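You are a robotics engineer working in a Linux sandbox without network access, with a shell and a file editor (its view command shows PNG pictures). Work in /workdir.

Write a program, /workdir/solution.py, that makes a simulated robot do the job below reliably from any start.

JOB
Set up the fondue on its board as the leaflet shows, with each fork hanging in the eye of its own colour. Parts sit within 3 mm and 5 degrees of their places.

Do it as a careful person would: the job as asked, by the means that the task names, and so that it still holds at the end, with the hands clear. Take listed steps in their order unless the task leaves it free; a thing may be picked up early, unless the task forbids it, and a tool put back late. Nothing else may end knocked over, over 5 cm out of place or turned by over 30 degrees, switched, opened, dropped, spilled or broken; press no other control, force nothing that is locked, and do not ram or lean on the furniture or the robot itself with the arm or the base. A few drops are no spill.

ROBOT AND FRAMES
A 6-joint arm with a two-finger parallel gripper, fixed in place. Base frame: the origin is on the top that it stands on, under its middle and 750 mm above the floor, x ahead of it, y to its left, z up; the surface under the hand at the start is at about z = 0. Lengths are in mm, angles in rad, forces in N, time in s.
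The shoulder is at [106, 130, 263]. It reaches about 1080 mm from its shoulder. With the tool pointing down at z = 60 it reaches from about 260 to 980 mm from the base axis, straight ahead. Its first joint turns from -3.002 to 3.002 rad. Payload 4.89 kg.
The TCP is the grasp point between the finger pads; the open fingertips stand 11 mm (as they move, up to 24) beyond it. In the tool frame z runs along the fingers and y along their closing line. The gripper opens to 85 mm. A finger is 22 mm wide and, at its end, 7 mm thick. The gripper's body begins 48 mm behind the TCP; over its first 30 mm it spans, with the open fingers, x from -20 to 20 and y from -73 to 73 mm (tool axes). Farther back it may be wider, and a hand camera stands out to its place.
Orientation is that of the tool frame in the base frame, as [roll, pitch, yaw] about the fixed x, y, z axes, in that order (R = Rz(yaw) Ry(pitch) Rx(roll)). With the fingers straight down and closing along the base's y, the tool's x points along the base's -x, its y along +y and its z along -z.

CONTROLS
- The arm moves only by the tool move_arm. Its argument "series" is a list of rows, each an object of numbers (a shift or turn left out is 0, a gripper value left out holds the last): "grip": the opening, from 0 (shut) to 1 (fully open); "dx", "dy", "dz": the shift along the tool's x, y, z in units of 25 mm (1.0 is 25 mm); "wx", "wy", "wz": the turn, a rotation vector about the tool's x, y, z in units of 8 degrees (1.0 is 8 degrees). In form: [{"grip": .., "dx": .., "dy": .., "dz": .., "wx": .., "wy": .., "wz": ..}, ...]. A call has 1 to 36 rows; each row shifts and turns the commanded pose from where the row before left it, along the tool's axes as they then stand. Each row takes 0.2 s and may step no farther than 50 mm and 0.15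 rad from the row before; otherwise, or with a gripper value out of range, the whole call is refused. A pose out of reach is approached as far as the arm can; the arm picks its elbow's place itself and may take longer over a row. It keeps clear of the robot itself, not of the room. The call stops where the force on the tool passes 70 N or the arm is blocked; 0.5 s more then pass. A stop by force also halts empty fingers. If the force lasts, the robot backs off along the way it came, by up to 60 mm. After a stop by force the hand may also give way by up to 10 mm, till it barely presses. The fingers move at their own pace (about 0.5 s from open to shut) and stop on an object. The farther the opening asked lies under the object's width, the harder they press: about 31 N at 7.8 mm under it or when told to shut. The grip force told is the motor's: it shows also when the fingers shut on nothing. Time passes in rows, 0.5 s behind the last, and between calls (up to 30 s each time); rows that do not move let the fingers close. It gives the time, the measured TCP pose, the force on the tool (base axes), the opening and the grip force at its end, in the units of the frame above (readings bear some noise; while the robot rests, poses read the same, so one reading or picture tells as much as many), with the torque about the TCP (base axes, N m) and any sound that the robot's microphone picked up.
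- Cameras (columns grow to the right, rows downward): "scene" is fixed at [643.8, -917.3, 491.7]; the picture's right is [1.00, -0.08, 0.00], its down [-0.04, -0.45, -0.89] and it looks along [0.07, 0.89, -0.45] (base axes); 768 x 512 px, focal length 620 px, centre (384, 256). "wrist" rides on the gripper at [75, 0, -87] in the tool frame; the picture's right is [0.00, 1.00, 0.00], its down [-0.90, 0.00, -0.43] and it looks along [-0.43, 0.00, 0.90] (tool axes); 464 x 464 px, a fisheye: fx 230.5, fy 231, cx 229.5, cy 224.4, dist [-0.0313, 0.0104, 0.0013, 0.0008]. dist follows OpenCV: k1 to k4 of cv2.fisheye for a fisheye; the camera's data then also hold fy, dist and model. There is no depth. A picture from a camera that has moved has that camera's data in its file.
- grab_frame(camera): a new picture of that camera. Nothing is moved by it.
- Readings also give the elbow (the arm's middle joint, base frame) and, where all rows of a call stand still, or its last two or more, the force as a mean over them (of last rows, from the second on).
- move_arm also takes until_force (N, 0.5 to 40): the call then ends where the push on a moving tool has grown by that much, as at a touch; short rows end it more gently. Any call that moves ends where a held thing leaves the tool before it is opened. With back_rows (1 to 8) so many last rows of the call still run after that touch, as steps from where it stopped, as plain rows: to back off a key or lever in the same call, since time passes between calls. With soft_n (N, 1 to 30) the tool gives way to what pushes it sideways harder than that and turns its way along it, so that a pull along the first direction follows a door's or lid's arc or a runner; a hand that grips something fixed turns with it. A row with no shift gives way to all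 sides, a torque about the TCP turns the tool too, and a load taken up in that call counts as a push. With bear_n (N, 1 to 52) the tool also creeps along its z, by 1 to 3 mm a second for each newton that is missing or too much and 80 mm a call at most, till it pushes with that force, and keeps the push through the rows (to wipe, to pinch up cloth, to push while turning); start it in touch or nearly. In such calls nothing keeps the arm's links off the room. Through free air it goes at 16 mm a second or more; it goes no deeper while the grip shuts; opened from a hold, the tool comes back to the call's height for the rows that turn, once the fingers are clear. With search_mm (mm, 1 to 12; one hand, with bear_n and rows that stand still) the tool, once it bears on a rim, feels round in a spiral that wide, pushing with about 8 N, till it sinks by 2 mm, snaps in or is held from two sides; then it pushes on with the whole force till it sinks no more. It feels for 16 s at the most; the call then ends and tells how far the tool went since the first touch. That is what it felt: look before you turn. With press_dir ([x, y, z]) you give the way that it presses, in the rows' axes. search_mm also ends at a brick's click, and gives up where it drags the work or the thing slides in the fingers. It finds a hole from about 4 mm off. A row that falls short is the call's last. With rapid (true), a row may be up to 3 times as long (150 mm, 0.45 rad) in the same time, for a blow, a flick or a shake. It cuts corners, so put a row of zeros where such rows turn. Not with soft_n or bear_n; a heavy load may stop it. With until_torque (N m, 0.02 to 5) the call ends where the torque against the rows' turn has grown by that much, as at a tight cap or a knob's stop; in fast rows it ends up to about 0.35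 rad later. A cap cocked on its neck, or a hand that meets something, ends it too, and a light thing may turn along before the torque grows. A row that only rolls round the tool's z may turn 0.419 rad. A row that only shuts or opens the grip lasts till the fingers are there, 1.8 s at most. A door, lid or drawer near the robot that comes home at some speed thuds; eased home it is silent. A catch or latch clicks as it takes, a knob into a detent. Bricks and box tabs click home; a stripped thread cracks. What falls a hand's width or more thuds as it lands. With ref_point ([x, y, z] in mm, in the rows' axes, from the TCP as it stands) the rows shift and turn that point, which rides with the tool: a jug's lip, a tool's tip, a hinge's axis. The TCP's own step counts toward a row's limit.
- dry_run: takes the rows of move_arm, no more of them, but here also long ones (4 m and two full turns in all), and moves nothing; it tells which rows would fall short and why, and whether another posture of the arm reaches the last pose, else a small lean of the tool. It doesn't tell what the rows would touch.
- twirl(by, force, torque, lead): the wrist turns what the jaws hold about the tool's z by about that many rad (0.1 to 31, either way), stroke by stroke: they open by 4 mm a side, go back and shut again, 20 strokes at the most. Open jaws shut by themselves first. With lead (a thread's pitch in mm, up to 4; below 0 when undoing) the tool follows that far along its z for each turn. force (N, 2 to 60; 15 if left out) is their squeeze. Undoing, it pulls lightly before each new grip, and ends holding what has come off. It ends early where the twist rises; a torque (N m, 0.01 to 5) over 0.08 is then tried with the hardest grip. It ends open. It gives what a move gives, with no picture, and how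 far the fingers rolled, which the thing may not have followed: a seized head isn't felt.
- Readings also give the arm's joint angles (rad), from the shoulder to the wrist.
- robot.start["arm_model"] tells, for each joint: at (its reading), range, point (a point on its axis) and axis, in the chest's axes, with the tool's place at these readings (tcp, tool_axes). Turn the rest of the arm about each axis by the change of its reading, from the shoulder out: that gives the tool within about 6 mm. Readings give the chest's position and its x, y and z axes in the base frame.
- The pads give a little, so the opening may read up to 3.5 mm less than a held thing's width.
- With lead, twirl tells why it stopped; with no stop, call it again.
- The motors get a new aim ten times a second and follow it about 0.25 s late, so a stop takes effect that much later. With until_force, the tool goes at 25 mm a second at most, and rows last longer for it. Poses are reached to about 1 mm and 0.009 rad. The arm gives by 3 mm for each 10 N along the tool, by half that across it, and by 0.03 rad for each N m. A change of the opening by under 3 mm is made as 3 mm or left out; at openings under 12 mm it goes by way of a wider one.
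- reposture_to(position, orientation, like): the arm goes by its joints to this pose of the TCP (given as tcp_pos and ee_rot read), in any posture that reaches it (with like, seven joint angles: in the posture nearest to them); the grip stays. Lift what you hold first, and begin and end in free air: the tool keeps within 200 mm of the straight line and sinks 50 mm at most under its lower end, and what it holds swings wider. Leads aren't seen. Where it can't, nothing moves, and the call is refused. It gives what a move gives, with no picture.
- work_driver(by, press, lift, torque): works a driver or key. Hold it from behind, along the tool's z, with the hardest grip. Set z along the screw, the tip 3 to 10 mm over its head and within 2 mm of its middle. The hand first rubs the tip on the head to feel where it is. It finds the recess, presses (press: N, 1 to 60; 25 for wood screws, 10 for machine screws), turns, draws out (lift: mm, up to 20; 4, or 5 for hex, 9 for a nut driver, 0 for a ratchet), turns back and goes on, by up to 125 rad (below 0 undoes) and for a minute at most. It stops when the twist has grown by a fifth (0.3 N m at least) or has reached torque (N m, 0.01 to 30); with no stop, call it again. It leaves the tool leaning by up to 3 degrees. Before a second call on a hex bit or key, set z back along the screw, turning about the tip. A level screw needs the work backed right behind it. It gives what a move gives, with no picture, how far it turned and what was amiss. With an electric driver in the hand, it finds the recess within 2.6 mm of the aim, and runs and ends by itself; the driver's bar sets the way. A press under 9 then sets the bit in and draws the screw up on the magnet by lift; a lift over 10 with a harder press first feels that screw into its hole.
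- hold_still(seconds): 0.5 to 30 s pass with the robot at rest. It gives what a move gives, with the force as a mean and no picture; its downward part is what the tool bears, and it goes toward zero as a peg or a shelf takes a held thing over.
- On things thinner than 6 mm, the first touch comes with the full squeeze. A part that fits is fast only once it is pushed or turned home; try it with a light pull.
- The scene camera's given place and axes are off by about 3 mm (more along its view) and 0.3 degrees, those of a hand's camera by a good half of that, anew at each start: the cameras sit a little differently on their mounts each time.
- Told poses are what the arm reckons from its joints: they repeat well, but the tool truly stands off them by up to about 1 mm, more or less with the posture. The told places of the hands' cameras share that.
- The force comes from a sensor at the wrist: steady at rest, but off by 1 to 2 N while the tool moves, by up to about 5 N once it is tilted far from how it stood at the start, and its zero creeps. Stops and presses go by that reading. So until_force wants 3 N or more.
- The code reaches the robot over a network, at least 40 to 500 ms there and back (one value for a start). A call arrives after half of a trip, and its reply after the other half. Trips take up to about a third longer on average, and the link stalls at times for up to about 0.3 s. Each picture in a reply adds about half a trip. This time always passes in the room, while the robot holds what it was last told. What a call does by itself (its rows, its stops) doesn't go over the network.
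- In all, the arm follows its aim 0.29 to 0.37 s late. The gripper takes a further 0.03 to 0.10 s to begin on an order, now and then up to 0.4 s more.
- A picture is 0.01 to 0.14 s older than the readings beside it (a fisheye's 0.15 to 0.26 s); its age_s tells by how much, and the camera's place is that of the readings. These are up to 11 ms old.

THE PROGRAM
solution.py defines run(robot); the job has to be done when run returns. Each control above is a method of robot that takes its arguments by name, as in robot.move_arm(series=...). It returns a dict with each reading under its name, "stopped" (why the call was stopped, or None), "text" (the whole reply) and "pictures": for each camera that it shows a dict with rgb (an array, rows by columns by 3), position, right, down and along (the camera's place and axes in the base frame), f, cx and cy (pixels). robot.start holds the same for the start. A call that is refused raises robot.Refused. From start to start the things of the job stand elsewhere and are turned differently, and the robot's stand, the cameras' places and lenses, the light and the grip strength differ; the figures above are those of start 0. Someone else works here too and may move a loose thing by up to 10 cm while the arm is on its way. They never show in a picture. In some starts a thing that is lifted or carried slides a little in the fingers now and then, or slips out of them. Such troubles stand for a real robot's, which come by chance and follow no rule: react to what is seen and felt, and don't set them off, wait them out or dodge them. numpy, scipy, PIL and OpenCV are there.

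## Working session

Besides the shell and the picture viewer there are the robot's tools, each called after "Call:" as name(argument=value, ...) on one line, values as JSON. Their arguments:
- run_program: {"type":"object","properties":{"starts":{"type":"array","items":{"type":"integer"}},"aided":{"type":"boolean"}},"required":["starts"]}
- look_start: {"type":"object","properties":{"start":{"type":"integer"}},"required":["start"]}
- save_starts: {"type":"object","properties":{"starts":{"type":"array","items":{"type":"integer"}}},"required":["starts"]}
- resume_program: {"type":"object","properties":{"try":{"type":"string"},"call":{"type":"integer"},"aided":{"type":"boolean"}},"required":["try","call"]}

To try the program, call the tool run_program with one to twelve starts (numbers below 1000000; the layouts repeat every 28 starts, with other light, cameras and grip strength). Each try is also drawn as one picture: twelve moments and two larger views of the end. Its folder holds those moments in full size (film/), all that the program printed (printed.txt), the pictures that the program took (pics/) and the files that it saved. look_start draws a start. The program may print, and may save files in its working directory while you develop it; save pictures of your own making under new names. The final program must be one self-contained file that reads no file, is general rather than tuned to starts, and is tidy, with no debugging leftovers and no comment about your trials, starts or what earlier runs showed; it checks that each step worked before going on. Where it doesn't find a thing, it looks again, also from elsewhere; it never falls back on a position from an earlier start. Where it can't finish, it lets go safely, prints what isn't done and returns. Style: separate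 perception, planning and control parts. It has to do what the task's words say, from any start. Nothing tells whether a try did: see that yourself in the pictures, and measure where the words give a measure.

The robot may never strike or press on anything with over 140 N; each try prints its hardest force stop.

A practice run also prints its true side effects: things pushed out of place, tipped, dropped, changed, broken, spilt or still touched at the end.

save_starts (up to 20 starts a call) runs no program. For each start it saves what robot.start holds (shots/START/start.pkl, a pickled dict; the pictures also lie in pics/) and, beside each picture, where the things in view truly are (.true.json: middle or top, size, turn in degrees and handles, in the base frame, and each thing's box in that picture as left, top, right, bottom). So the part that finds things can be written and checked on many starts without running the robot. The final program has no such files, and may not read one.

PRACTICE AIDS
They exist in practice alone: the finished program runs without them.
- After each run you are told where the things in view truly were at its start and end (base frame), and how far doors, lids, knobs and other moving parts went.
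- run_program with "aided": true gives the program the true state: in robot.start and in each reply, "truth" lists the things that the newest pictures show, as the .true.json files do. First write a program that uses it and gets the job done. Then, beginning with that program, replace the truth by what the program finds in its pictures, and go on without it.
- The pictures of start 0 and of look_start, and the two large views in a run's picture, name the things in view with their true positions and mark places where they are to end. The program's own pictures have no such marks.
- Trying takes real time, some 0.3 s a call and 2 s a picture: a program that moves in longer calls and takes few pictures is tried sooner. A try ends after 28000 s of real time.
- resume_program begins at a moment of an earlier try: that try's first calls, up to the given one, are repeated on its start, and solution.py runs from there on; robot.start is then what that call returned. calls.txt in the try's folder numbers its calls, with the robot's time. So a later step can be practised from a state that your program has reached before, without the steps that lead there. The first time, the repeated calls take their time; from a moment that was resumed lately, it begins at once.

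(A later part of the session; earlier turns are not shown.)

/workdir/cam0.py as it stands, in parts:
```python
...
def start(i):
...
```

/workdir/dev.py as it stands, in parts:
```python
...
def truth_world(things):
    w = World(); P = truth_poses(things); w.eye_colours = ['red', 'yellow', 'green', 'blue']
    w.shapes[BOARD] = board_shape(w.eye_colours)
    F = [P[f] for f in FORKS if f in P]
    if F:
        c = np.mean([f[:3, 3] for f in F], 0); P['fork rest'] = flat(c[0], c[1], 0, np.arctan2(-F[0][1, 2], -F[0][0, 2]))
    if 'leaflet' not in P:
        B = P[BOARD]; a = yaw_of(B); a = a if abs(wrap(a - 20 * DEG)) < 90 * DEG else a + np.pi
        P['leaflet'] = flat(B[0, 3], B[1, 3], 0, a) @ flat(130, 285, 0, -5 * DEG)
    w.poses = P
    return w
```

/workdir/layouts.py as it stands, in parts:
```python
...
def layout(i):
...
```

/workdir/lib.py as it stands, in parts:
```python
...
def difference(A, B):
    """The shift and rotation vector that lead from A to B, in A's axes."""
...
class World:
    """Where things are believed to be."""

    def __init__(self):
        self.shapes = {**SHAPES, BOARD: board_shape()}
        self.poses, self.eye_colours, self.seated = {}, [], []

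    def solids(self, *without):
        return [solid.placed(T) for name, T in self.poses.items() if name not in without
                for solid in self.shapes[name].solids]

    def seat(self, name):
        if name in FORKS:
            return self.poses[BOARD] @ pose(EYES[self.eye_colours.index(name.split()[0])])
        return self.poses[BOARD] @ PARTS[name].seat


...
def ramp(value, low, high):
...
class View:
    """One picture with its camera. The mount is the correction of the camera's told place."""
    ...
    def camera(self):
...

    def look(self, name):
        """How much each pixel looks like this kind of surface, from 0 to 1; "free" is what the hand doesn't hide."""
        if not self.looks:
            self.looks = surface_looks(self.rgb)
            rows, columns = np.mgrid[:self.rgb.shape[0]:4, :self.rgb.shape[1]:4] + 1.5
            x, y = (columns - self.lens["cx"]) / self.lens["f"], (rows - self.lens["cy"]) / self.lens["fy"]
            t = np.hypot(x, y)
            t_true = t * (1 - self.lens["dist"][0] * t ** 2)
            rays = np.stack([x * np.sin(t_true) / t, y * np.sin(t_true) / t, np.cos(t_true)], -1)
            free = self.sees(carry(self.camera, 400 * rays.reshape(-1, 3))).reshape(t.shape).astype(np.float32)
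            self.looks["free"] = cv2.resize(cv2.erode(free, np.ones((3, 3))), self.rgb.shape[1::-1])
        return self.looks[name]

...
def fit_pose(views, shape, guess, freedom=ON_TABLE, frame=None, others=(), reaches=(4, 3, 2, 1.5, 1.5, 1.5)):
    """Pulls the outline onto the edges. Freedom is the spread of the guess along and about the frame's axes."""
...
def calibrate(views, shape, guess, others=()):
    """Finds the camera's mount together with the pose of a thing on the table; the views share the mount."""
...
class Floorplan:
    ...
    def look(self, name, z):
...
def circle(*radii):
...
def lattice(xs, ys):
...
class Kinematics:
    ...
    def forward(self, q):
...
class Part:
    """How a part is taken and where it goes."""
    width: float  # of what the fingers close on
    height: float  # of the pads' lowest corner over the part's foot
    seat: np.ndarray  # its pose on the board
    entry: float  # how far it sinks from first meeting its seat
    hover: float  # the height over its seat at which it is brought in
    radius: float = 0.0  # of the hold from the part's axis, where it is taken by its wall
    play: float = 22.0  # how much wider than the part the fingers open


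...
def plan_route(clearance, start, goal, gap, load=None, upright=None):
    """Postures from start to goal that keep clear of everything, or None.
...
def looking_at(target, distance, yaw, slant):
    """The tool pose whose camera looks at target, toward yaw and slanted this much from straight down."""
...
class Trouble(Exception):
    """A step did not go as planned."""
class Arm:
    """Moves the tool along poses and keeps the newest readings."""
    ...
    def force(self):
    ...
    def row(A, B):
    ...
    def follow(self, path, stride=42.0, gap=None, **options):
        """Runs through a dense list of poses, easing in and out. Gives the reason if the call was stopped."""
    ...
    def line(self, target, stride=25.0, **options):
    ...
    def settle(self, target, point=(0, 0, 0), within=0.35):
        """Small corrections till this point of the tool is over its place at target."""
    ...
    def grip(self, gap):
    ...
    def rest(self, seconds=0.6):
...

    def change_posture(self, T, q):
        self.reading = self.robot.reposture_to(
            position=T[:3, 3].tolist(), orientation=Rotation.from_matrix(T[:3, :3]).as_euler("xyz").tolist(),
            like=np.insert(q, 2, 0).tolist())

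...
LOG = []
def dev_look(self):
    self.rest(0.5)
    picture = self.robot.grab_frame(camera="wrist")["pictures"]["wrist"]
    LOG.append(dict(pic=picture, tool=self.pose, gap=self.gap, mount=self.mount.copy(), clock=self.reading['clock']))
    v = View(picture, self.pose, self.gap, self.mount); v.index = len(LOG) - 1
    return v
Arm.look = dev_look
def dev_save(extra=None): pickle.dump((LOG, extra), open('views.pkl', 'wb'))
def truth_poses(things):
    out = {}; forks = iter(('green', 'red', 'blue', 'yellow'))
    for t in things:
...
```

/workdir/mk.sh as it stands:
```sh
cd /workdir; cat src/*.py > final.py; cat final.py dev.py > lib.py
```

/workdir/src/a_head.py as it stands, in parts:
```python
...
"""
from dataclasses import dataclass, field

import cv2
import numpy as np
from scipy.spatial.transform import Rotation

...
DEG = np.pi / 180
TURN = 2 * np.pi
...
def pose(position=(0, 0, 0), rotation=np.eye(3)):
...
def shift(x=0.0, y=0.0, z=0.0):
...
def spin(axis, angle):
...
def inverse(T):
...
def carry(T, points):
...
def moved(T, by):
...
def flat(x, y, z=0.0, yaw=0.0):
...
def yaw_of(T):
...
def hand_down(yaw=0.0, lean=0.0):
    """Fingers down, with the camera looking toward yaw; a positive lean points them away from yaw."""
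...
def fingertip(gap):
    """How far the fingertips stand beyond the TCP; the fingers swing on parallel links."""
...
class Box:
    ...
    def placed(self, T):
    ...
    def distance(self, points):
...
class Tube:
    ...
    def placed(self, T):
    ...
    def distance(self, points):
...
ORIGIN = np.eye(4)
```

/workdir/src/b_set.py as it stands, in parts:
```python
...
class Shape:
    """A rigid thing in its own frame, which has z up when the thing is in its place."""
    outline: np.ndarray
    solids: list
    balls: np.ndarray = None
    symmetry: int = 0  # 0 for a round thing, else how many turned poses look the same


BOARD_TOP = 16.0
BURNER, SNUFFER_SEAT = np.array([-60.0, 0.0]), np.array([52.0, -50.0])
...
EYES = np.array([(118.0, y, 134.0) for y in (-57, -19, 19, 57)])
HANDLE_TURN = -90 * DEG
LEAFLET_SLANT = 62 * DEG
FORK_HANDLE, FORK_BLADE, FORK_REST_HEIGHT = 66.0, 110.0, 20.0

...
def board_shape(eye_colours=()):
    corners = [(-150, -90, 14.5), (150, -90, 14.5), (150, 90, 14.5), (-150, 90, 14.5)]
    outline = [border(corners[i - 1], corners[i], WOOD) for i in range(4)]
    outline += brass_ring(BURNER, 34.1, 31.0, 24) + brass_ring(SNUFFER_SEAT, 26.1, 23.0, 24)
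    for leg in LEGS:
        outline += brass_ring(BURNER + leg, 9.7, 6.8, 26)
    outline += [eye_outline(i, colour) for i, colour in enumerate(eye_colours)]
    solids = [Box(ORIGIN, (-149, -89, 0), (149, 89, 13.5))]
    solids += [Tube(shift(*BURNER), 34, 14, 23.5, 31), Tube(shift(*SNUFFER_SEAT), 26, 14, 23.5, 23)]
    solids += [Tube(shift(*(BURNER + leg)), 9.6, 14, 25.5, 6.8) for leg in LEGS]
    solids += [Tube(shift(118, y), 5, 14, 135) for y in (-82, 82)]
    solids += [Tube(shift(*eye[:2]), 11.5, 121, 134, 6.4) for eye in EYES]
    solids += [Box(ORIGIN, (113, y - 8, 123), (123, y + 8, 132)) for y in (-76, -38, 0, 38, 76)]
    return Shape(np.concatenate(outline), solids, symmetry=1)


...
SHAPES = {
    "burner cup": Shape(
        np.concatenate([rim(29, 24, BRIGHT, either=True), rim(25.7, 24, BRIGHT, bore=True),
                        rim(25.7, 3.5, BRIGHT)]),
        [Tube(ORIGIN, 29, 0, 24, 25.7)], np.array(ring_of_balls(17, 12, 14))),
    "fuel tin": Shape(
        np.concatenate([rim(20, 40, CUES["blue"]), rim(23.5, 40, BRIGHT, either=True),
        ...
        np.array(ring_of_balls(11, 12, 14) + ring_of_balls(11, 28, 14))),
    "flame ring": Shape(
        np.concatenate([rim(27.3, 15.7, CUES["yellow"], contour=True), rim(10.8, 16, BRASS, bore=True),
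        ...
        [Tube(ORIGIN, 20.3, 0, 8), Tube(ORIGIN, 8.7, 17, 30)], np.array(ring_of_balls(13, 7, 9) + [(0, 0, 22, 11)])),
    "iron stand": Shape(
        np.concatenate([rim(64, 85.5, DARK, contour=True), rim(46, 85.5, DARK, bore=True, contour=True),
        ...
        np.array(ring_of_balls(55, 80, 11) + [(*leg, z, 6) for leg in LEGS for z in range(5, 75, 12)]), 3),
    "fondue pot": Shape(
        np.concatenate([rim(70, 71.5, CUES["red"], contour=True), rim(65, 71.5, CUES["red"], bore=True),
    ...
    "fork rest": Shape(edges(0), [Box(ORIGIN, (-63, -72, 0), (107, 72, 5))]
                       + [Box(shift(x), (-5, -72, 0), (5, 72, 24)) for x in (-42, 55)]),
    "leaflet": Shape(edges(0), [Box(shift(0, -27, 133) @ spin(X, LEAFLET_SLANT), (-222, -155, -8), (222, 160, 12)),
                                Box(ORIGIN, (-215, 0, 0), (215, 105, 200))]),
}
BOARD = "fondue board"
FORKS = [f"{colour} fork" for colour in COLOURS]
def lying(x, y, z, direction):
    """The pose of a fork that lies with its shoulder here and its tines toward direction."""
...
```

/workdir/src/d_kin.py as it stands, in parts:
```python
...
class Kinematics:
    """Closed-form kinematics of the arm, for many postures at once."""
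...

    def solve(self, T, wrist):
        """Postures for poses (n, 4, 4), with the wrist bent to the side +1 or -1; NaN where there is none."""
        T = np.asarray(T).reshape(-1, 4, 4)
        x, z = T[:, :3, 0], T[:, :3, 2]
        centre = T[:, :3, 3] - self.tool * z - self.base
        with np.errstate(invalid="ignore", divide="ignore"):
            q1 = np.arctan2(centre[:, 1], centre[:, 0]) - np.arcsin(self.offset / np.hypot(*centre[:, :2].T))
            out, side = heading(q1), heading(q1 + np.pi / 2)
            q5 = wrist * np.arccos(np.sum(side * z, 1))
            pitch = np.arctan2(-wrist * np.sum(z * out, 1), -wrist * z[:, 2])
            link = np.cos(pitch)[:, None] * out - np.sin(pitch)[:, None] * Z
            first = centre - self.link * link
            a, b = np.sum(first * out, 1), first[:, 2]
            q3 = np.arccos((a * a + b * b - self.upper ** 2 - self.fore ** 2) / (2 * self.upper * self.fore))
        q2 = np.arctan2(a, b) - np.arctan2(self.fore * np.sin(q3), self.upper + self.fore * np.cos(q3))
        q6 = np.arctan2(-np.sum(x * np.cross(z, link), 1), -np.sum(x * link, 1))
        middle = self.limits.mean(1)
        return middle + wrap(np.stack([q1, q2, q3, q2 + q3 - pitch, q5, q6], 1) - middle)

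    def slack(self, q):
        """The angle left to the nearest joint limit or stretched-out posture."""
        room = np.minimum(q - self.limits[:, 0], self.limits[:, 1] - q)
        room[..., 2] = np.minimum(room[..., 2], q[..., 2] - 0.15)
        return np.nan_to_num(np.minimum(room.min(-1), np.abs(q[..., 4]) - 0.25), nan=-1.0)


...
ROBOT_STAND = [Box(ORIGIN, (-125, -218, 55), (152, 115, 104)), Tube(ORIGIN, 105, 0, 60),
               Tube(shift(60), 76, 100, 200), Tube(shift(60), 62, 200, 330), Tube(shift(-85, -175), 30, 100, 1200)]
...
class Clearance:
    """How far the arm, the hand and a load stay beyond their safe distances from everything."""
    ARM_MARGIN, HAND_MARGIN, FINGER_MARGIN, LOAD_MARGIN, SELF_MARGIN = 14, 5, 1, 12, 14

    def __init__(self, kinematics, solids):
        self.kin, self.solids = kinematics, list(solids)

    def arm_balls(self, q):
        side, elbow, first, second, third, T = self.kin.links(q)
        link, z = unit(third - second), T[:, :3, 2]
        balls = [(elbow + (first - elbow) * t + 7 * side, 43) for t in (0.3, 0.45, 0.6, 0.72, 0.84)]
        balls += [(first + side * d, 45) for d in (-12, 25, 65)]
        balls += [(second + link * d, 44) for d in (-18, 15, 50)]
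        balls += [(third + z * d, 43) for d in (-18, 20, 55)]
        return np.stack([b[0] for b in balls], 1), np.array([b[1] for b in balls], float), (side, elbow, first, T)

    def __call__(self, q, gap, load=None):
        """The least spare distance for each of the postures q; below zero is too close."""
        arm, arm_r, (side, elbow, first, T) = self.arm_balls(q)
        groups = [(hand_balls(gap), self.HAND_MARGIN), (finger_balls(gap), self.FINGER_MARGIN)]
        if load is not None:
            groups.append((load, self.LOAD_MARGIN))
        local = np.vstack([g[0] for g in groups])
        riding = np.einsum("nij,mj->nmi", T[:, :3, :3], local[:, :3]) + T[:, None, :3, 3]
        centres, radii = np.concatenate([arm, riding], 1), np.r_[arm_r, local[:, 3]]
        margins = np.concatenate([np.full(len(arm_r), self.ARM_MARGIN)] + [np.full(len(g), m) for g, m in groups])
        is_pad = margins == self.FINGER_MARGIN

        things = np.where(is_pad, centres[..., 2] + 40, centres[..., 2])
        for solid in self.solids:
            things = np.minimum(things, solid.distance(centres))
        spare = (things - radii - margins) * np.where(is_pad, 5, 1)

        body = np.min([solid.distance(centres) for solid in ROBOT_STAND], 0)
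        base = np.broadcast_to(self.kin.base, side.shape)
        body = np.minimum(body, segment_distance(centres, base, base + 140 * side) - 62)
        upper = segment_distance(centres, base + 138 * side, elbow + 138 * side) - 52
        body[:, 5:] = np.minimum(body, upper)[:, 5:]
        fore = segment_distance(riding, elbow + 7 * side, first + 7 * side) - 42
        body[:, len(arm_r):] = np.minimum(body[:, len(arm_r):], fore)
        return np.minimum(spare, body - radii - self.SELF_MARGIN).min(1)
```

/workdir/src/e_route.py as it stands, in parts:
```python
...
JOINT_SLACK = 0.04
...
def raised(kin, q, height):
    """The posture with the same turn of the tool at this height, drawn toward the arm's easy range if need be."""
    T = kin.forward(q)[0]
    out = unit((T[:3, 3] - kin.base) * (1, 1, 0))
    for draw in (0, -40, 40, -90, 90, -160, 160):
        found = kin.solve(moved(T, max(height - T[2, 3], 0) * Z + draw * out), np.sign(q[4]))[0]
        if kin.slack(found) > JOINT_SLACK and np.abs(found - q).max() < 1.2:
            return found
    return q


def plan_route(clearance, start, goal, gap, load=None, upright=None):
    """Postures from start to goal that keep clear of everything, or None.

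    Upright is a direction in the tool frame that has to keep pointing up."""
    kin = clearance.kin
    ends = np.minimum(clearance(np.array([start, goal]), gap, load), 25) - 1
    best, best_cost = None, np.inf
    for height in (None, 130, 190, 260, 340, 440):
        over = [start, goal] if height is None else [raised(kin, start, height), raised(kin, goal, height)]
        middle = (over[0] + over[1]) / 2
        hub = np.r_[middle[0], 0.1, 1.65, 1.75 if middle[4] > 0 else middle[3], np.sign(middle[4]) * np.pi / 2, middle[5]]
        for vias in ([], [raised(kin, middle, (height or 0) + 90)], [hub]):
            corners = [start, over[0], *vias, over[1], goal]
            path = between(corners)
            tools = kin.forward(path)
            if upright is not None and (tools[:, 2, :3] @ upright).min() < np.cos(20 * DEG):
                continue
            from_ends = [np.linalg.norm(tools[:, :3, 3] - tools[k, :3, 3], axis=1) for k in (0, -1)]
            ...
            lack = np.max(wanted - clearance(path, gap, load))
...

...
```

```bash
cd /workdir && cat > src/e2_grasp.py <<'EOF'


# ======================================================================================
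# Planning: holds and transfers
# ======================================================================================

PAD_HALF_WIDTH, BACK_OFF, LIFT = 11.0, 85.0, 30.0


@dataclass
class Hold:
    tool: np.ndarray  # the tool's pose in the part's frame
    width: float  # of what the fingers close on
    play: float  # how much wider than that they open
    cost: float
    seats: bool = True  # False if it only serves to bring the part to a free spot


def pad_corners(width):
    return np.array([(x * PAD_HALF_WIDTH, y * (width / 2 + 7), fingertip(width)) for x in (-1, 1) for y in (-1, 1)])


def pinch(width, lean):
    """The pose of a tool whose pads close along y on the z axis and reach down to z = 0."""
    T = hand_down(0, lean) @ shift(0.7 * PAD_HALF_WIDTH * np.clip(lean / (30 * DEG), -1, 1), 0, -fingertip(width))
    return moved(T, -Z * carry(T, pad_corners(width))[:, 2].min())


def fork_holds():
    """To be hung, a fork is held from behind, with its tines before the camera."""
    def hold(ahead, depth, yaw, lean, width, cost, seats):
        tool = inverse(lying(0, 0, 0, 0)) @ flat(ahead, 0, -depth, yaw) @ pinch(width, lean * DEG)
        return Hold(tool, width, 29 - width, cost, seats)

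    found = [hold(-20, depth, np.pi, lean, 14, 0.03 * abs(lean - 42) + 0.2 * (9 - depth), True)
             for lean in (25, 35, 45) for depth in (9, 4.5)]
    return found + [hold(ahead, 4.5, 0, lean, width, cost, False)
                    for lean in (15, 25, 35, 45) for ahead, width, cost in ((-18, 14, 0), (30, 3.5, 0.5))]


def holds(name):
    part = PARTS[name]
    if name in FORKS:
        return fork_holds()
    if not part.radius:
        return [Hold(shift(z=part.height) @ pinch(part.width, lean * DEG), part.width, 22, 0.04 * abs(lean))
                for lean in (0, 15, -15, 25, -25, 32, 38, 44, 50)]
    if SHAPES[name].symmetry == 3:
        places = [(0.0, angle) for angle in (0, 30, 60)]
    else:
        places = [(0.8 * abs(np.sin(angle * DEG)), angle) for angle in range(60, 301, 30)]
    return [Hold(spin(Z, angle * DEG) @ flat(part.radius, 0, part.height, side * 90 * DEG)
                 @ pinch(part.width, lean * DEG), part.width, 28, cost + 0.06 * abs(lean))
            for cost, angle in places for side in (-1, 1) for lean in (0, 15, -15)]


def like_poses(name, T):
    """The poses in which the part looks the same as at T."""
    count = 48 if name in FORKS or not SHAPES[name].symmetry else SHAPES[name].symmetry
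    return np.array([T @ spin(Z, k * TURN / count) for k in range(count)])


def stance_costs(clearance, tools, hold, rise):
    """For each tool pose, the posture and what it costs to come and go along the tool's axis and from above."""
    kin, above = clearance.kin, tools.copy()
    above[:, 2, 3] += rise
    stations = [tools, tools @ shift(z=-BACK_OFF / 2), tools @ shift(z=-BACK_OFF), (tools + above) / 2, above]
    q = np.array([kin.solve(T) for T in stations])
    slack = kin.slack(q).min(0)
    lowest = (tools[:, 2, :3] @ pad_corners(hold.width).T).min(1) + tools[:, 2, 3]
    usable = (slack > JOINT_SLACK) & (lowest > 1) & (np.nan_to_num(np.abs(q - q[0])).max((0, 2)) < 1.0)
    spare = np.full(len(tools), -1.0)
    if usable.any():
        spare[usable] = clearance(q[:, usable].reshape(-1, 6), hold.width + hold.play).reshape(len(q), -1).min(0)
    cost = 2.0 * ramp(spare, 12, 0) + 1.5 * ramp(slack, 0.3, 0) + 0.1 * np.abs(q[0, :, 5])
    return q[0], np.where(spare >= 0, cost, np.inf)


@dataclass
class Transfer:
    cost: float
    name: str
    hold: Hold
    source: np.ndarray
    target: np.ndarray
    seats: bool  # False if the target is a free spot on the table

    @property
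    def hover(self):
        return PARTS[self.name].hover if self.seats else LIFT


def plan_transfers(kin, world, name, spot=None):
    """Ways to take the part from where it is to its seat, or to a spot on the table; the best come first."""
    seats, others = spot is None, world.solids(name)
    sources, targets = like_poses(name, world.poses[name]), like_poses(name, world.seat(name) if seats else spot)
    at_source, at_target = (Clearance(kin, others + [solid.placed(T[0]) for solid in SHAPES[name].solids])
                            for T in (sources, targets))
    found = []
    for hold in holds(name):
        if seats and not hold.seats:
            continue
        takes, puts = sources @ hold.tool, targets @ hold.tool
        q_take, take_cost = stance_costs(at_source, takes, hold, LIFT)
        if np.isinf(take_cost).all():
            continue
        q_put, put_cost = stance_costs(at_target, puts, hold, PARTS[name].hover if seats else LIFT)
        total = hold.cost + (take_cost + 6 * np.abs(takes[:, 2, 1]))[:, None] + put_cost + 6 * np.abs(puts[:, 2, 1])
        total += 0.15 * np.nan_to_num(np.abs(q_take[:, None] - q_put)).max(-1)
        for i in np.argsort(total.min(1))[:3]:
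            j = total[i].argmin()
            if np.isfinite(total[i, j]):
                found.append(Transfer(total[i, j], name, hold, sources[i], targets[j], seats))
    return sorted(found, key=lambda transfer: transfer.cost)


def free_spots(world, name, away_from=None):
    """Poses on the table, within easy reach, where the part would be well clear of everything else."""
    balls, solids = SHAPES[name].balls, world.solids(name) + ROBOT_STAND
    spots = []
    for x, y in lattice(range(100, 900, 30), range(-700, 500, 30)):
        if 420 < np.hypot(x, y) < 800:
            if name in FORKS:
                spots += [lying(x, y, FORK_RADIUS, np.arctan2(y, x) + a * DEG) for a in (0, 45, -45, 90)]
            else:
                spots.append(flat(x, y, 0, yaw_of(world.poses[name])))
    centres = np.array([carry(T, balls[:, :3]) for T in spots])
    room = np.min([solid.distance(centres) for solid in solids], 0) - balls[:, 3]
    room = np.minimum(room, world.depth_on_table(centres) - balls[:, 3] + 25).min(1)
    merit = np.minimum(room, 70) - 0.05 * np.linalg.norm(centres.mean(1) - world.poses[name][:3, 3], axis=1)
    return [spots[i] for i in np.argsort(-merit) if room[i] > 30][:30:3]


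def plan_move(kin, world, name):
    """Transfers that seat the part, or else that bring it, or a neighbour in the hand's way, to a free spot."""
    direct = plan_transfers(kin, world, name)
    if direct:
        return direct
    for spot in free_spots(world, name):
        first = plan_transfers(kin, world, name, spot)
        if not first:
            break
        if plan_transfers(kin, world.with_poses({name: spot}), name):
            return first
    loose = sorted((n for n in PARTS if n in world.poses and n != name and n not in world.seated),
                   key=lambda n: np.linalg.norm(world.poses[n][:3, 3] - world.poses[name][:3, 3]))[:2]
    for blockers in (loose[:1], loose[1:], loose):
        if blockers and plan_transfers(kin, world.with_poses(dict.fromkeys(blockers)), name):
            for spot in free_spots(world, blockers[0]):
                after = world.with_poses({**dict.fromkeys(blockers), blockers[0]: spot})
                aside = plan_transfers(kin, after, name) and plan_transfers(kin, world, blockers[0], spot)
                if aside:
                    return aside
    return []
EOF
cat > src/c0_world.py <<'EOF'


@dataclass
class Part:
    """Where a part goes and how it is taken."""
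    seat: np.ndarray  # its pose on the board
    entry: float  # how far it sinks from first meeting its seat
    hover: float  # the height over its seat at which it is brought in
    width: float = 0.0  # of what the fingers close on
    height: float = 0.0  # of the pads' lowest corner over the part's foot
    radius: float = 0.0  # of the hold from the part's axis, where it is taken by its wall


PARTS = {
    "burner cup": Part(flat(*BURNER, BOARD_TOP), 8, 45, 58, 11),
    "fuel tin": Part(flat(*BURNER, 19.5), 21, 55, 48, 25),
    "flame ring": Part(flat(*BURNER, 55.5), 4, 40, 57, 3),
    "snuffer": Part(flat(*SNUFFER_SEAT, BOARD_TOP), 8, 45, 17.5, 15),
    "iron stand": Part(flat(*BURNER, BOARD_TOP), 10, 85, 18, 66, 55),
    "fondue pot": Part(flat(*BURNER, 98, HANDLE_TURN), 6, 45, 5, 44, 67.5),
    "pot lid": Part(flat(*BURNER, 166), 5, 40, 25, 23),
    **{fork: Part(ORIGIN, FORK_BLADE, FORK_BLADE + 28) for fork in FORKS},
}


class World:
    """Where things are believed to be."""

    def __init__(self):
        self.shapes = {**SHAPES, BOARD: board_shape()}
        self.poses, self.eye_colours, self.seated = {}, [], []
        self.table = None

    def solids(self, *without):
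        return [solid.placed(T) for name, T in self.poses.items() if name not in without
                for solid in self.shapes[name].solids]

    def seat(self, name):
        if name in FORKS:
            return self.poses[BOARD] @ pose(EYES[self.eye_colours.index(name.split()[0])])
        return self.poses[BOARD] @ PARTS[name].seat

    def with_poses(self, changes):
        """A copy in which some things stand elsewhere, or are gone (None)."""
        other = copy(self)
        other.poses = {name: T for name, T in {**self.poses, **changes}.items() if T is not None}
        return other

    def outline_table(self):
        """The table reaches at least as far as the things that stand on it."""
        feet = [carry(T, self.shapes[name].balls[:, :3]) if name in PARTS else T[None, :3, 3]
                for name, T in self.poses.items()]
        self.table = ConvexHull(np.vstack([np.zeros((1, 3)), *feet])[:, :2]).equations

    def depth_on_table(self, points):
        return -(points[..., :2] @ self.table[:, :2].T + self.table[:, 2]).max(-1)
EOF
python - <<'EOF'
def sub(p,a,b):
    s=open(p).read(); assert a in s,(p,a); open(p,'w').write(s.replace(a,b))
sub('src/a_head.py','from dataclasses import dataclass, field\n','from copy import copy\nfrom dataclasses import dataclass\n')
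sub('src/a_head.py','from scipy.spatial.transform','from scipy.spatial import ConvexHull\nfrom scipy.spatial.transform')
sub('src/b_set.py','FORK_HANDLE, FORK_BLADE, FORK_REST_HEIGHT = 66.0, 110.0, 20.0','FORK_HANDLE, FORK_RADIUS, FORK_BLADE, FORK_REST_HEIGHT = 66.0, 7.0, 110.0, 20.0')
sub('src/d_kin.py','''    def solve(self, T, wrist):
        """Postures for poses (n, 4, 4), with the wrist bent to the side +1 or -1; NaN where there is none."""''','''    def solve(self, T):
        """Postures for poses (n, 4, 4), with the elbow up and the wrist bent as at the start; NaN where none is."""''')
sub('src/d_kin.py','q5 = wrist * np.arccos','q5 = np.arccos')
sub('src/d_kin.py','np.arctan2(-wrist * np.sum(z * out, 1), -wrist * z[:, 2])','np.arctan2(-np.sum(z * out, 1), -z[:, 2])')
sub('src/e_route.py',', np.sign(q[4]))[0]',')[0]')
sub('src/e_route.py','hub = np.r_[middle[0], 0.1, 1.65, 1.75 if middle[4] > 0 else middle[3], np.sign(middle[4]) * np.pi / 2, middle[5]]','hub = np.r_[middle[0], 0.1, 1.65, 1.75, np.pi / 2, middle[5]]')
sub('dev.py','    w.poses = P\n','    w.poses = P; w.outline_table()\n')
EOF
cat > t6.py <<'EOF'
from layouts import *
import time,sys
for i in (map(int,sys.argv[1:]) if sys.argv[1:] else range(28)):
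    s,P,T=layout(i); w=truth_world(T); kin=Kinematics(s); out=[]; t=time.time()
    for n in PARTS:
      for k in range(4):
        c=plan_move(kin,w,n)
        lab=lambda n:n.split()[0 if n in FORKS else -1]
        if not c: out.append(f'{lab(n)} NONE'); w.poses[n]=w.seat(n); break
        b=c[0]; tk=b.source@b.hold.tool
        if b.cost>2.9 or not b.seats: out.append(f"{lab(b.name)}{'' if b.seats else '->%d,%d'%tuple(b.target[:2,3])} {b.cost:.1f}/{np.arccos(min(1,-tk[2,2]))/DEG:.0f}"+('s' if b.hold.width<4 else ''))
        w.poses[b.name]=b.target
        if b.seats: w.seated.append(n); break
    print(i,' '.join(out),f'{time.time()-t:.0f}s',flush=True)
EOF
sh mk.sh; python t6.py
```

```text
0  3s
1 red 5.0/29 yellow->370,-220 1.1/35s yellow 3.5/25 green 3.8/26 blue 6.2/33 3s
2 red->400,-340 0.6/35 yellow->400,-340 0.8/25s green->400,-340 0.4/35 blue->400,-340 0.3/35 5s
3 red->400,-340 0.3/15 yellow->400,-340 1.8/45s green->400,-340 0.3/15 blue->400,-340 0.5/15 5s
4 cup NONE 3s
5 red->370,-400 0.3/15 yellow->370,-400 0.4/15 green->370,-400 0.3/15 blue->370,-400 0.3/15 5s
6 red->430,-310 1.5/15 yellow->430,-310 1.6/45s green->430,-310 1.4/15 blue->430,-310 1.6/45s 5s
7 stand->430,20 0.3/0 4s
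8 red->460,-340 0.3/25 yellow->460,-340 0.3/25 green 5.0/29 blue->460,-340 0.3/35 5s
9  3s
10 red->730,-310 0.4/25 yellow->730,-310 0.4/25 green->730,-310 0.4/35 blue->730,-310 0.4/35 blue 3.1/25 5s
11 cup 4.3/38 3s
12 red->760,-220 0.4/25 yellow->760,-220 0.6/35 green 5.9/33 blue->760,-220 0.4/35 4s
13  3s
14 red->400,-340 2.4/45s yellow->400,-340 2.4/45s green->400,-340 2.4/45s blue->400,-340 2.4/45s 5s
15  4s
16 cup NONE red 3.2/36 yellow 4.9/29 blue 3.7/26 3s
17  3s
18 red->730,-220 0.4/25 red 3.9/25 yellow->730,-220 0.6/25 yellow 5.2/25 green->670,-220 0.3/15 blue->730,-220 0.3/45 blue 5.1/25 5s
19 cup 5.0/38 3s
20 yellow 7.0/29 blue->520,-280 1.5/25s blue 3.6/35 4s
21 red 3.1/25 yellow NONE blue 5.4/26 4s
22 cup NONE red 3.0/26 yellow->400,-160 0.4/25 yellow 3.3/25 blue 4.5/26 4s
23 cup 4.1/32 3s
24 cup 4.2/25 3s
25 cup 4.1/38 3s
26 cup NONE 3s
27 cup NONE 3s
```

```bash
cd /workdir && cat > t7.py <<'EOF'
from layouts import *
import time,sys
for i in (4,16,22,26,27):
    s,P,T=layout(i); w=truth_world(T); kin=Kinematics(s); n='burner cup'
    c=w.poses[n][:2,3]; az=np.arctan2(c[1],c[0]-60)
    print(i,sorted((round(np.linalg.norm(w.poses[k][:2,3]-c)),k) for k in PARTS)[1:4])
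    for lean in (32,38,44,50):
        rows=[]
        for d in np.arange(-45,46,3):
            tool=flat(*c,11,az+np.pi+d*DEG)@pinch(58,lean*DEG)
            q=np.array([kin.solve(t)[0] for t in (tool,tool@shift(z=-42),tool@shift(z=-85),moved(tool,30*Z))])
            if kin.slack(q).min()>0.04:
                sp={k:Clearance(kin,[x.placed(w.poses[k]) for x in w.shapes[k].solids])(q,80).min() for k in w.poses}
                rows.append((round(min(sp.values())),d,{k:round(v) for k,v in sp.items() if v<0} if sum(v<0 for v in sp.values())<6 else 'table'))
        rows.sort(key=lambda r:-r[0])
        print('   ',lean,[(r[0],int(r[1]),r[2]) for r in rows[:2]])
EOF
python t7.py
```

```text
4 [(172, 'iron stand'), (265, 'fondue pot'), (365, 'snuffer')]
    32 []
    38 [(-8, 3, {'fondue board': -8}), (-8, 6, {'fondue board': -8})]
    44 [(-16, -18, {'fondue board': -16}), (-18, -21, {'fondue board': -18})]
    50 [(-28, 27, {'fondue board': -25, 'iron stand': -28}), (-28, 33, {'fondue board': -14, 'iron stand': -28})]
16 [(182, 'iron stand'), (237, 'fondue pot'), (367, 'snuffer')]
    32 []
    38 [(-6, 3, {'fondue board': -6}), (-8, 6, {'fondue board': -8})]
    44 [(-17, -21, {'fondue board': -17}), (-17, -18, {'fondue board': -17})]
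    50 [(-24, 33, {'fondue board': -24, 'iron stand': -17}), (-28, -24, {'fondue board': -28, 'fondue pot': -27})]
22 [(143, 'iron stand'), (152, 'fondue pot'), (283, 'snuffer')]
    32 [(-2, 15, {'iron stand': -2, 'fondue pot': -2}), (-3, 9, {'iron stand': -2, 'fondue pot': -3})]
    38 [(-8, -30, {'iron stand': -8, 'fondue pot': -1}), (-9, 12, {'iron stand': -9, 'fondue pot': -7})]
    44 [(-10, -36, {'iron stand': -1, 'fondue pot': -10}), (-11, -33, {'iron stand': -4, 'fondue pot': -11})]
    50 [(-17, -39, {'fondue pot': -17}), (-17, -36, {'fondue pot': -17})]
26 [(155, 'iron stand'), (221, 'fondue pot'), (281, 'snuffer')]
    32 []
    38 [(-9, 3, {'fondue board': -9, 'iron stand': -6}), (-9, 6, {'fondue board': -7, 'iron stand': -9})]
    44 [(-19, 6, {'fondue board': -19, 'iron stand': -18}), (-23, 9, {'fondue board': -19, 'iron stand': -23})]
    50 [(-31, 33, {'fondue board': -30, 'iron stand': -31}), (-34, 18, {'fondue board': -34, 'iron stand': -31})]
27 [(165, 'iron stand'), (251, 'fondue pot'), (331, 'snuffer')]
    32 []
    38 [(-13, 6, {'fondue board': -13, 'iron stand': -4}), (-14, 3, {'fondue board': -14, 'iron stand': -1})]
    44 [(-25, 21, {'fondue board': -23, 'iron stand': -25}), (-25, 24, {'fondue board': -22, 'iron stand': -25})]
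    50 [(-42, 24, {'fondue board': -42, 'iron stand': -29}), (-42, 27, {'fondue board': -42, 'iron stand': -29})]
```

```bash
cd /workdir && cat > ed.py <<'EOF'
def sub(p,a,b):
    p='/workdir/'+p
    s=open(p).read(); assert a in s,(p,a); assert s.count(a)==1,('many',p,a); open(p,'w').write(s.replace(a,b))
def cut(p,a,b,new):
    """replace from a up to (not including) b"""
    p='/workdir/'+p
    s=open(p).read(); i=s.index(a); j=s.index(b,i) if b else len(s); open(p,'w').write(s[:i]+new+s[j:])
EOF
python - <<'EOF'
from ed import *
cut('src/e2_grasp.py','def pinch(','def fork_holds','''def pinch(width, lean, anchor=None):
    """The pose of a tool whose pads reach down to z = 0 and close on the z axis, which meets their ends at anchor."""
    if anchor is None:
        anchor = -0.7 * PAD_HALF_WIDTH * np.clip(lean / (30 * DEG), -1, 1)
    T = hand_down(0, lean) @ shift(-anchor, 0, -fingertip(width))
    return moved(T, -Z * carry(T, pad_corners(width))[:, 2].min())


''')
sub('src/e2_grasp.py','''        return [Hold(shift(z=part.height) @ pinch(part.width, lean * DEG), part.width, 22, 0.04 * abs(lean))
                for lean in (0, 15, -15, 25, -25, 32, 38, 44, 50)]
''','''        found = [Hold(shift(z=part.height) @ pinch(part.width, lean * DEG), part.width, 22, 0.04 * abs(lean))
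                 for lean in (0, 15, -15, 25, -25, 32, 38, 45)]
        if part.width > 40:
            found += [Hold(shift(z=max(part.height - 7, 3)) @ pinch(part.width, lean * DEG, 4), part.width, 18,
                           0.04 * lean, seats=False) for lean in range(26, 42, 2)]
        return found
''')
cut('src/e2_grasp.py','def plan_move(',None,'''def plan_move(kin, world, name):
    """Transfers that seat the part, or else that bring it, or a neighbour in the hand's way, to a free spot."""
    def price(transfers):
        return transfers[0].cost if transfers else np.inf

    best = plan_transfers(kin, world, name)
    best_price = price(best)
    if best_price < DETOUR_PRICE + 2:
        return best
    for spot in free_spots(world, name):
        first = plan_transfers(kin, world, name, spot)
        if first:
            total = DETOUR_PRICE + price(first) + price(plan_transfers(kin, world.with_poses({name: spot}), name))
            if total < best_price:
                best, best_price = first, total
    if best:
        return best
    loose = sorted((n for n in PARTS if n in world.poses and n != name and n not in world.seated),
                   key=lambda n: np.linalg.norm(world.poses[n][:3, 3] - world.poses[name][:3, 3]))[:2]
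    for blockers in (loose[:1], loose[1:], loose):
        cleared = world.with_poses(dict.fromkeys(blockers))
        if blockers and plan_transfers(kin, cleared, name, world.poses[name]):
            for spot in free_spots(world, blockers[0]):
                after = cleared.with_poses({blockers[0]: spot})
                aside = (plan_transfers(kin, after, name, world.poses[name])
                         and plan_transfers(kin, world, blockers[0], spot))
                if aside:
                    return aside
    return []
''')
sub('src/e2_grasp.py','PAD_HALF_WIDTH, BACK_OFF, LIFT = 11.0, 85.0, 30.0','PAD_HALF_WIDTH, BACK_OFF, LIFT = 11.0, 85.0, 30.0\nDETOUR_PRICE = 1.5')
sub('src/e2_grasp.py','def free_spots(world, name, away_from=None):','def free_spots(world, name):')
sub('src/e2_grasp.py','''    return [spots[i] for i in np.argsort(-merit) if room[i] > 30][:30:3]
''','''    chosen = []
    for i in np.argsort(-merit):
        if room[i] > 28 and len(chosen) < 10 and all(np.abs(centres[i] - centres[k]).max() > 70 for k in chosen):
            chosen.append(i)
    return [spots[i] for i in chosen]
''')
sub('src/d_kin.py','ARM_MARGIN, HAND_MARGIN, FINGER_MARGIN, LOAD_MARGIN, SELF_MARGIN = 14, 5, 1, 12, 14','ARM_MARGIN, HAND_MARGIN, FINGER_MARGIN, LOAD_MARGIN, SELF_MARGIN = 6, 5, 1, 12, 14')
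EOF
sh mk.sh; python t6.py
```

```text
0  4s
1 red->430,-310 0.5/15 yellow->520,-310 1.6/15s green->430,-310 0.3/15 blue->520,-310 0.4/35 14s
2 red->490,-340 0.3/25 yellow->400,-340 0.8/25s green->490,-340 0.3/35 blue->490,-340 0.3/35 18s
3 red->400,-340 0.3/15 yellow->490,-340 0.8/25s green->490,-340 0.3/35 blue->490,-340 0.3/35 18s
4 cup->520,110 4.1/34 5s
5 red->370,-400 0.3/15 yellow->370,-400 0.4/15 green->460,-400 0.3/35 blue->370,-400 0.3/15 17s
6 red->520,-310 0.3/25 yellow->520,-310 0.8/25s green->520,-310 0.3/45 blue->520,-310 0.7/45 16s
7 cup->430,50 4.6/34 4s
8 red->460,-340 0.3/25 yellow->460,-340 0.3/25 green->460,-340 0.3/35 blue->460,-340 0.3/35 16s
9  3s
10 red->520,-340 0.3/25 yellow->520,-340 0.3/25 green->520,-340 0.3/45 blue->520,-340 0.3/45 15s
11 cup 3.1/38 2s
12 red->460,-250 0.3/25 yellow->460,-250 0.5/35 green->460,-250 0.2/45 blue->460,-250 0.2/45 15s
13  3s
14 red->490,-340 0.3/25 yellow->490,-340 0.8/25s green->490,-340 0.3/35 blue->490,-340 0.3/35 16s
15  3s
16 cup 5.0/38 red 3.2/36 yellow->250,-340 0.4/25 blue->250,-340 0.4/15 9s
17  3s
18 red->640,-250 0.3/25 yellow->640,-250 0.5/25 green->640,-250 0.3/35 blue->640,-250 0.3/35 17s
19 cup 3.7/38 4s
20 yellow->580,-310 0.3/25 blue->580,-310 0.3/35 8s
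21 red 3.1/25 yellow->400,-130 2.0/35s blue->400,-130 0.8/45 9s
22 cup NONE red 3.0/26 yellow->430,-70 0.4/25 blue->430,-70 0.4/25 9s
23 cup 4.1/32 3s
24 cup 4.2/25 3s
25 cup 4.1/38 4s
26 cup NONE 3s
27 cup NONE 3s
```

```bash
cd /workdir && cat > t7.py <<'EOF'
from layouts import *
import time,sys
for i in (22,26,27):
    s,P,T=layout(i); w=truth_world(T); kin=Kinematics(s); n='burner cup'
    c=w.poses[n][:2,3]; az=np.arctan2(c[1],c[0]-60)
    print(i,[x[:2,3] for x in free_spots(w,'iron stand')],len(free_spots(w,'fondue pot')),len(free_spots(w,n)))
    for lean in range(26,42,2):
        rows=[]
        for d in np.arange(-45,46,1.5):
            tool=flat(*c,4,az+np.pi+d*DEG)@pinch(58,lean*DEG,4)
            q=np.array([kin.solve(t)[0] for t in (tool,tool@shift(z=-42),tool@shift(z=-85),moved(tool,30*Z))])
            if kin.slack(q).min()>0.04:
                sp={k:Clearance(kin,[x.placed(w.poses[k]) for x in w.shapes[k].solids])(q,76).min() for k in w.poses}
                rows.append((round(min(sp.values())),d,{k:round(v) for k,v in sp.items() if v<3} if sum(v<3 for v in sp.values())<6 else 'table'))
        rows.sort(key=lambda r:-r[0])
        print('   ',lean,len(rows),[(r[0],int(r[1]),r[2]) for r in rows[:2]])
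EOF
python t7.py
```

```text
22 [] 0 2
    26 9 [(-5, 10, {'iron stand': -3, 'fondue pot': -5}), (-5, 12, {'iron stand': -2, 'fondue pot': -5})]
    28 20 [(-5, 15, {'iron stand': -4, 'fondue pot': -5}), (-5, 16, {'iron stand': -5, 'fondue pot': -5})]
    30 28 [(-7, 15, {'iron stand': -7, 'fondue pot': -6}), (-8, 12, {'iron stand': -8, 'fondue pot': -8})]
    32 33 [(-8, -28, {'iron stand': -8, 'fondue pot': 1}), (-9, -27, {'iron stand': -9, 'fondue pot': 1})]
    34 37 [(-5, -31, {'iron stand': -5, 'fondue pot': -2}), (-6, -30, {'iron stand': -6, 'fondue pot': -2})]
    36 39 [(-5, -34, {'iron stand': -2, 'fondue pot': -5}), (-5, -33, {'iron stand': -3, 'fondue pot': -5})]
    38 41 [(-7, -36, {'iron stand': 1, 'fondue pot': -7}), (-7, -34, {'iron stand': -1, 'fondue pot': -7})]
    40 43 [(-10, -37, {'iron stand': 3, 'fondue pot': -10}), (-10, -36, {'iron stand': 1, 'fondue pot': -10})]
26 [] 0 3
    26 0 []
    28 0 []
    30 0 []
    32 8 [(-3, 1, {'iron stand': -3}), (-5, 3, {'iron stand': -5})]
    34 14 [(-6, 1, {'iron stand': -6}), (-7, -15, {'iron stand': -7})]
    36 21 [(-8, -21, {'fondue board': -1, 'iron stand': -8}), (-8, -19, {'fondue board': -1, 'iron stand': -8})]
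    38 25 [(-9, -24, {'fondue board': -4, 'iron stand': -9}), (-9, -22, {'fondue board': -5, 'iron stand': -9})]
    40 28 [(-9, -25, {'fondue board': -8, 'iron stand': -9}), (-10, -24, {'fondue board': -9, 'iron stand': -10})]
27 [] 0 3
    26 0 []
    28 0 []
    30 0 []
    32 0 []
    34 0 []
    36 11 [(-7, 3, {'fondue board': -7, 'iron stand': -6}), (-8, 1, {'fondue board': -8, 'iron stand': -4})]
    38 15 [(-12, -16, {'fondue board': -12, 'iron stand': -4}), (-13, 6, {'fondue board': -13, 'iron stand': -13})]
    40 20 [(-18, -18, {'fondue board': -18, 'iron stand': -7}), (-18, -16, {'fondue board': -18, 'iron stand': -7})]
```

```bash
cd /workdir && python - <<'EOF'
from ed import *
cut('src/e2_grasp.py','        if part.width > 40:','        return found','''        if name == "burner cup":  # at the end of the arm's reach, the pads' front corners will do
            found += [Hold(shift(z=5) @ pinch(part.width, lean * DEG, anchor), part.width, 16,
                           0.04 * lean + 0.1 * anchor, seats=False)
                      for lean in range(24, 40, 2) for anchor in (3, 8, 13)]
''')
sub('src/e2_grasp.py','count = 48 if','count = 60 if')
sub('src/e2_grasp.py','if 420 < np.hypot(x, y) < 800:','if 330 < np.hypot(x, y) < 800:')
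sub('src/e2_grasp.py','''range(100, 900, 30), range(-700, 500, 30)''','''range(100, 900, 25), range(-700, 500, 25)''')
sub('src/e2_grasp.py','room[i] > 28','room[i] > 24')
cut('src/d_kin.py','        balls = [(elbow + (first','        return np.stack([b[0]','''        balls = [(elbow + (first - elbow) * t + 7 * side, 40) for t in np.arange(0.34, 0.98, 0.07)]
        balls += [(first + side * d, 42) for d in (-13, 15, 43, 71, 100)]
        balls += [(second + link * d, 42) for d in (-20, 8, 36, 64)]
        balls += [(third + z * d, 42) for d in (-20, 6, 32, 58)]
''')
sub('src/d_kin.py','body[:, 5:] = np.minimum(body, upper)[:, 5:]','body[:, 10:] = np.minimum(body, upper)[:, 10:]')
sub('src/d_kin.py','q[..., 2] - 0.15','q[..., 2] - 0.10')
sub('src/d_kin.py','= 6, 5, 1, 12, 14','= 8, 5, 1, 12, 14')
cut('src/c0_world.py','        feet = [','        self.table =','''        feet = [circle(100)]
        for name, T in self.poses.items():
            feet.append(carry(T, self.shapes[name].balls[:, :3])[:, :2])
''')
sub('src/c0_world.py','ConvexHull(np.vstack([np.zeros((1, 3)), *feet])[:, :2])','ConvexHull(np.vstack(feet))')
sub('src/b_set.py','return Shape(np.concatenate(outline), solids, symmetry=1)','return Shape(np.concatenate(outline), solids, corner_balls((-150, 150), (-90, 90)), 1)')
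sub('src/b_set.py','''@dataclass
class Shape:''','''def corner_balls(xs, ys):
    return np.array([(x, y, 0, 0) for x in xs for y in ys], float)


@dataclass
class Shape:''')
sub('src/b_set.py','    balls: np.ndarray = None\n','    balls: np.ndarray  # (x, y, z, radius); they cover a part, and mark the foot of any other thing\n')
sub('src/b_set.py','for x in (-42, 55)]),','for x in (-42, 55)],\n                       corner_balls((-63, 107), (-72, 72))),')
sub('src/b_set.py','(215, 105, 200))]),','(215, 105, 200))], corner_balls((-210, 210), (-96, 96))),')
EOF
sh mk.sh; python t6.py 4 7 11 16 19 22 23 24 25 26 27 0 9
```

```text
4 cup 5.1/38 12s
7 cup->425,50 4.7/34 10s
11  4s
16 cup 4.7/38 yellow 4.2/28 14s
19 cup 3.3/38 3s
22 stand->350,50 0.6/0 yellow->400,-100 0.4/25 blue->400,-100 0.4/35 15s
23 cup 4.1/32 10s
24 cup 4.0/25 11s
25 cup 4.3/38 10s
26 stand->300,-200 0.4/0 5s
27 stand->350,75 0.6/0 cup->450,50 4.9/32 10s
0  4s
9  4s
```

```bash
cd /workdir && cat > src/g_job.py <<'EOF'


# ======================================================================================
# The job
# ======================================================================================

NEAR = 42.0
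IN_HAND = np.array([2.5, 0.8, 3.0, 0.02, 0.08, 0.015])
BOARD_PLAY = np.array([1.5, 1.5, 0.15, 0.001, 0.001, 0.004])


class Job:
    def __init__(self, robot):
        self.arm, self.kin, self.world = Arm(robot), Kinematics(robot.start), World()
        self.held, self.in_hand = None, None

    # ---- moving

    def route(self, target, gap):
        goal = self.kin.solve(target)[0]
        if self.kin.slack(goal) < JOINT_SLACK / 2:
            return None
        load = upright = None
        if self.held:
            balls = SHAPES[self.held].balls
            load = np.column_stack([carry(self.in_hand, balls[:, :3]), balls[:, 3]])
            upright = None if self.held in FORKS else self.in_hand[:3, 2]
        path = plan_route(Clearance(self.kin, self.world.solids(self.held)), self.arm.joints, goal, gap, load, upright)
        return None if path is None else self.kin.forward(path)

    @staticmethod
    def check(stopped):
        if stopped:
            raise Trouble(stopped)

    # ---- looking

    def measure(self, name, views):
        fit = fit_pose(views, self.world.shapes[name], self.world.poses[name], others=self.world.solids(name))
        self.world.poses[name] = fit.pose
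        return fit

    def measure_load(self, view):
        fit = fit_pose([view], SHAPES[self.held], view.tool @ self.in_hand, IN_HAND, view.tool)
        self.in_hand = inverse(view.tool) @ fit.pose
        self.world.poses[self.held] = fit.pose
        return fit

    def measure_board(self, view):
        fit = fit_pose([view], self.world.shapes[BOARD], self.world.poses[BOARD], BOARD_PLAY,
                       others=self.world.solids(BOARD))
        return fit

    # ---- taking and putting

    def take(self, transfers):
        arm, world = self.arm, self.world
        for transfer in transfers[:12]:
            name, hold = transfer.name, transfer.hold
            grasp = transfer.source @ hold.tool
            path = self.route(grasp @ shift(z=-BACK_OFF), hold.width + hold.play)
            if path is not None and arm.can_follow(np.array([*path[::8], path[-1], grasp, moved(grasp, LIFT * Z)])):
                break
        else:
            raise Trouble("no way to reach it")
        self.check(arm.follow(path, gap=hold.width + hold.play))
        world.poses[name] = transfer.source
        views = [arm.look()]
        self.measure(name, views)
        self.check(arm.line(world.poses[name] @ hold.tool @ shift(z=-NEAR)))
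        views.append(arm.look())
        self.measure(name, views)
        grasp = world.poses[name] @ hold.tool
        self.check(arm.line(grasp, 5, until_force=9))
        self.check(arm.settle(grasp, within=0.6))
        arm.grip(0)
        if abs(arm.gap - hold.width + 1) > 4:
            raise Trouble("the fingers missed it")
        view = arm.look()
        self.measure(name, [view])
        self.held, self.in_hand = name, inverse(view.tool) @ world.poses[name]
        self.check(arm.line(moved(arm.pose, LIFT * Z), 8))
        self.measure_load(arm.look())
        return transfer

    def put(self, transfer):
        arm, world, name = self.arm, self.world, transfer.name
        target, entry = transfer.target, PARTS[name].entry if transfer.seats else 0
        path = self.route(moved(target, transfer.hover * Z) @ inverse(self.in_hand), arm.gap)
        if path is None:
            raise Trouble("no way to carry it")
        self.check(arm.follow(path, 32))
        view = arm.look()
        self.measure_load(view)
        self.measure_board(view)
        self.check(arm.line(moved(target, (entry + 10) * Z) @ inverse(self.in_hand), 12))
        view = arm.look()
        self.measure_load(view)
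        self.measure_board(view)
        foot = carry(self.in_hand, (0, 0, -FORK_BLADE if name in FORKS else 0))
        self.check(arm.settle(moved(target, (entry + 8) * Z) @ inverse(self.in_hand), foot))
        seated = target @ inverse(self.in_hand)
        arm.line(moved(seated, -12 * Z), 1.5 if entry < 30 else 4, until_force=5)
        self.landed = arm.pose[2, 3] - seated[2, 3]
        world.poses[name] = arm.pose @ self.in_hand
        arm.grip(transfer.hold.width + 0.6 * transfer.hold.play)
        self.held = None
        self.check(arm.line(arm.pose @ shift(z=-BACK_OFF), 15))
        self.measure(name, [arm.look()])
        if transfer.seats:
            world.seated.append(name)
EOF
python - <<'EOF'
from ed import *
cut('src/f_arm.py','    def change_posture','    def look','''    def can_follow(self, poses):
        poses = [self.pose, *poses[-self.MAX_ROWS:]]
        try:
            return not self.robot.dry_run(series=[self.row(A, B) for A, B in zip(poses, poses[1:])])["would fall short"]
        except self.robot.Refused:
            return False

''')
cut('dev.py','def dev_look','def dev_save','''def dev_look(self):
    self.rest(0.5)
    reply = self.robot.grab_frame(camera="wrist"); picture = reply["pictures"]["wrist"]
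    LOG.append(dict(pic=picture, tool=self.pose, gap=self.gap, mount=self.mount.copy(), clock=self.reading['clock'], truth=reply.get('truth'), force=self.force,
                    world=dict(JOB[0].world.poses) if JOB else None, held=JOB[0].held if JOB else None, in_hand=JOB[0].in_hand if JOB else None))
    v = View(picture, self.pose, self.gap, self.mount); v.index = len(LOG) - 1
    return v
Arm.look = dev_look
JOB = []
''')
EOF
cat > e5.py <<'EOF'
def traced(name):
    f=getattr(Job,name)
    def g(self,*a):
        before=self.in_hand if name=='measure_load' else self.world.poses[a[0] if name=='measure' else BOARD]
        r=f(self,*a); after=self.in_hand if name=='measure_load' else r.pose
        d=np.r_[(after-before)[:3,3],Rotation.from_matrix(after[:3,:3]@before[:3,:3].T).as_rotvec()/DEG]
        print(f'   {len(LOG)-1} {name[8:] or "part"} {r.support:.2f}/{r.points}',np.round(d,1),f'F{self.arm.force[2]:.1f} gap {self.arm.gap}' if name=='measure_load' else '')
        return r
    setattr(Job,name,g)
for n in ('measure','measure_load','measure_board'): traced(n)
def run(robot):
    job=Job(robot); JOB.append(job); arm=job.arm
    job.world=w=truth_world(robot.start['truth'])
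    try:
        B=w.poses[BOARD]; az=np.arctan2(B[1,3],B[0,3]-60); V=[]
        for x,dy,sl,dist in [(-30,0,0,270),(50,-100,25,280),(50,100,25,280),(20,0,42,330)]:
            path=job.route(looking_at(carry(B,(x,0,20)),dist,az+dy*DEG,sl*DEG),85)
            if path is not None: job.check(arm.follow(path)); V.append(arm.look())
        w.poses[BOARD]=calibrate(V,w.shapes[BOARD],B,w.solids(BOARD))
        print('board',w.poses[BOARD][:3,3],difference(ORIGIN,arm.mount))
        for n in list(PARTS)[:9]:
            while n not in w.seated:
                t=job.take(plan_move(job.kin,w,n)); job.put(t)
                print(t.name,'landed',round(job.landed,1),'t',arm.reading['clock'])
                if t.seats and n not in FORKS:
                    if n=='burner cup': pass
                    if n=='fondue pot': PARTS['pot lid'].seat[2,3]+=job.landed
                    w.poses[n][2,3]=w.seat(n)[2,3]+job.landed
    finally: dev_save()
EOF
sh mk.sh; cat lib.py e5.py > solution.py; python -c "import solution"
```

```text
(no output)
```

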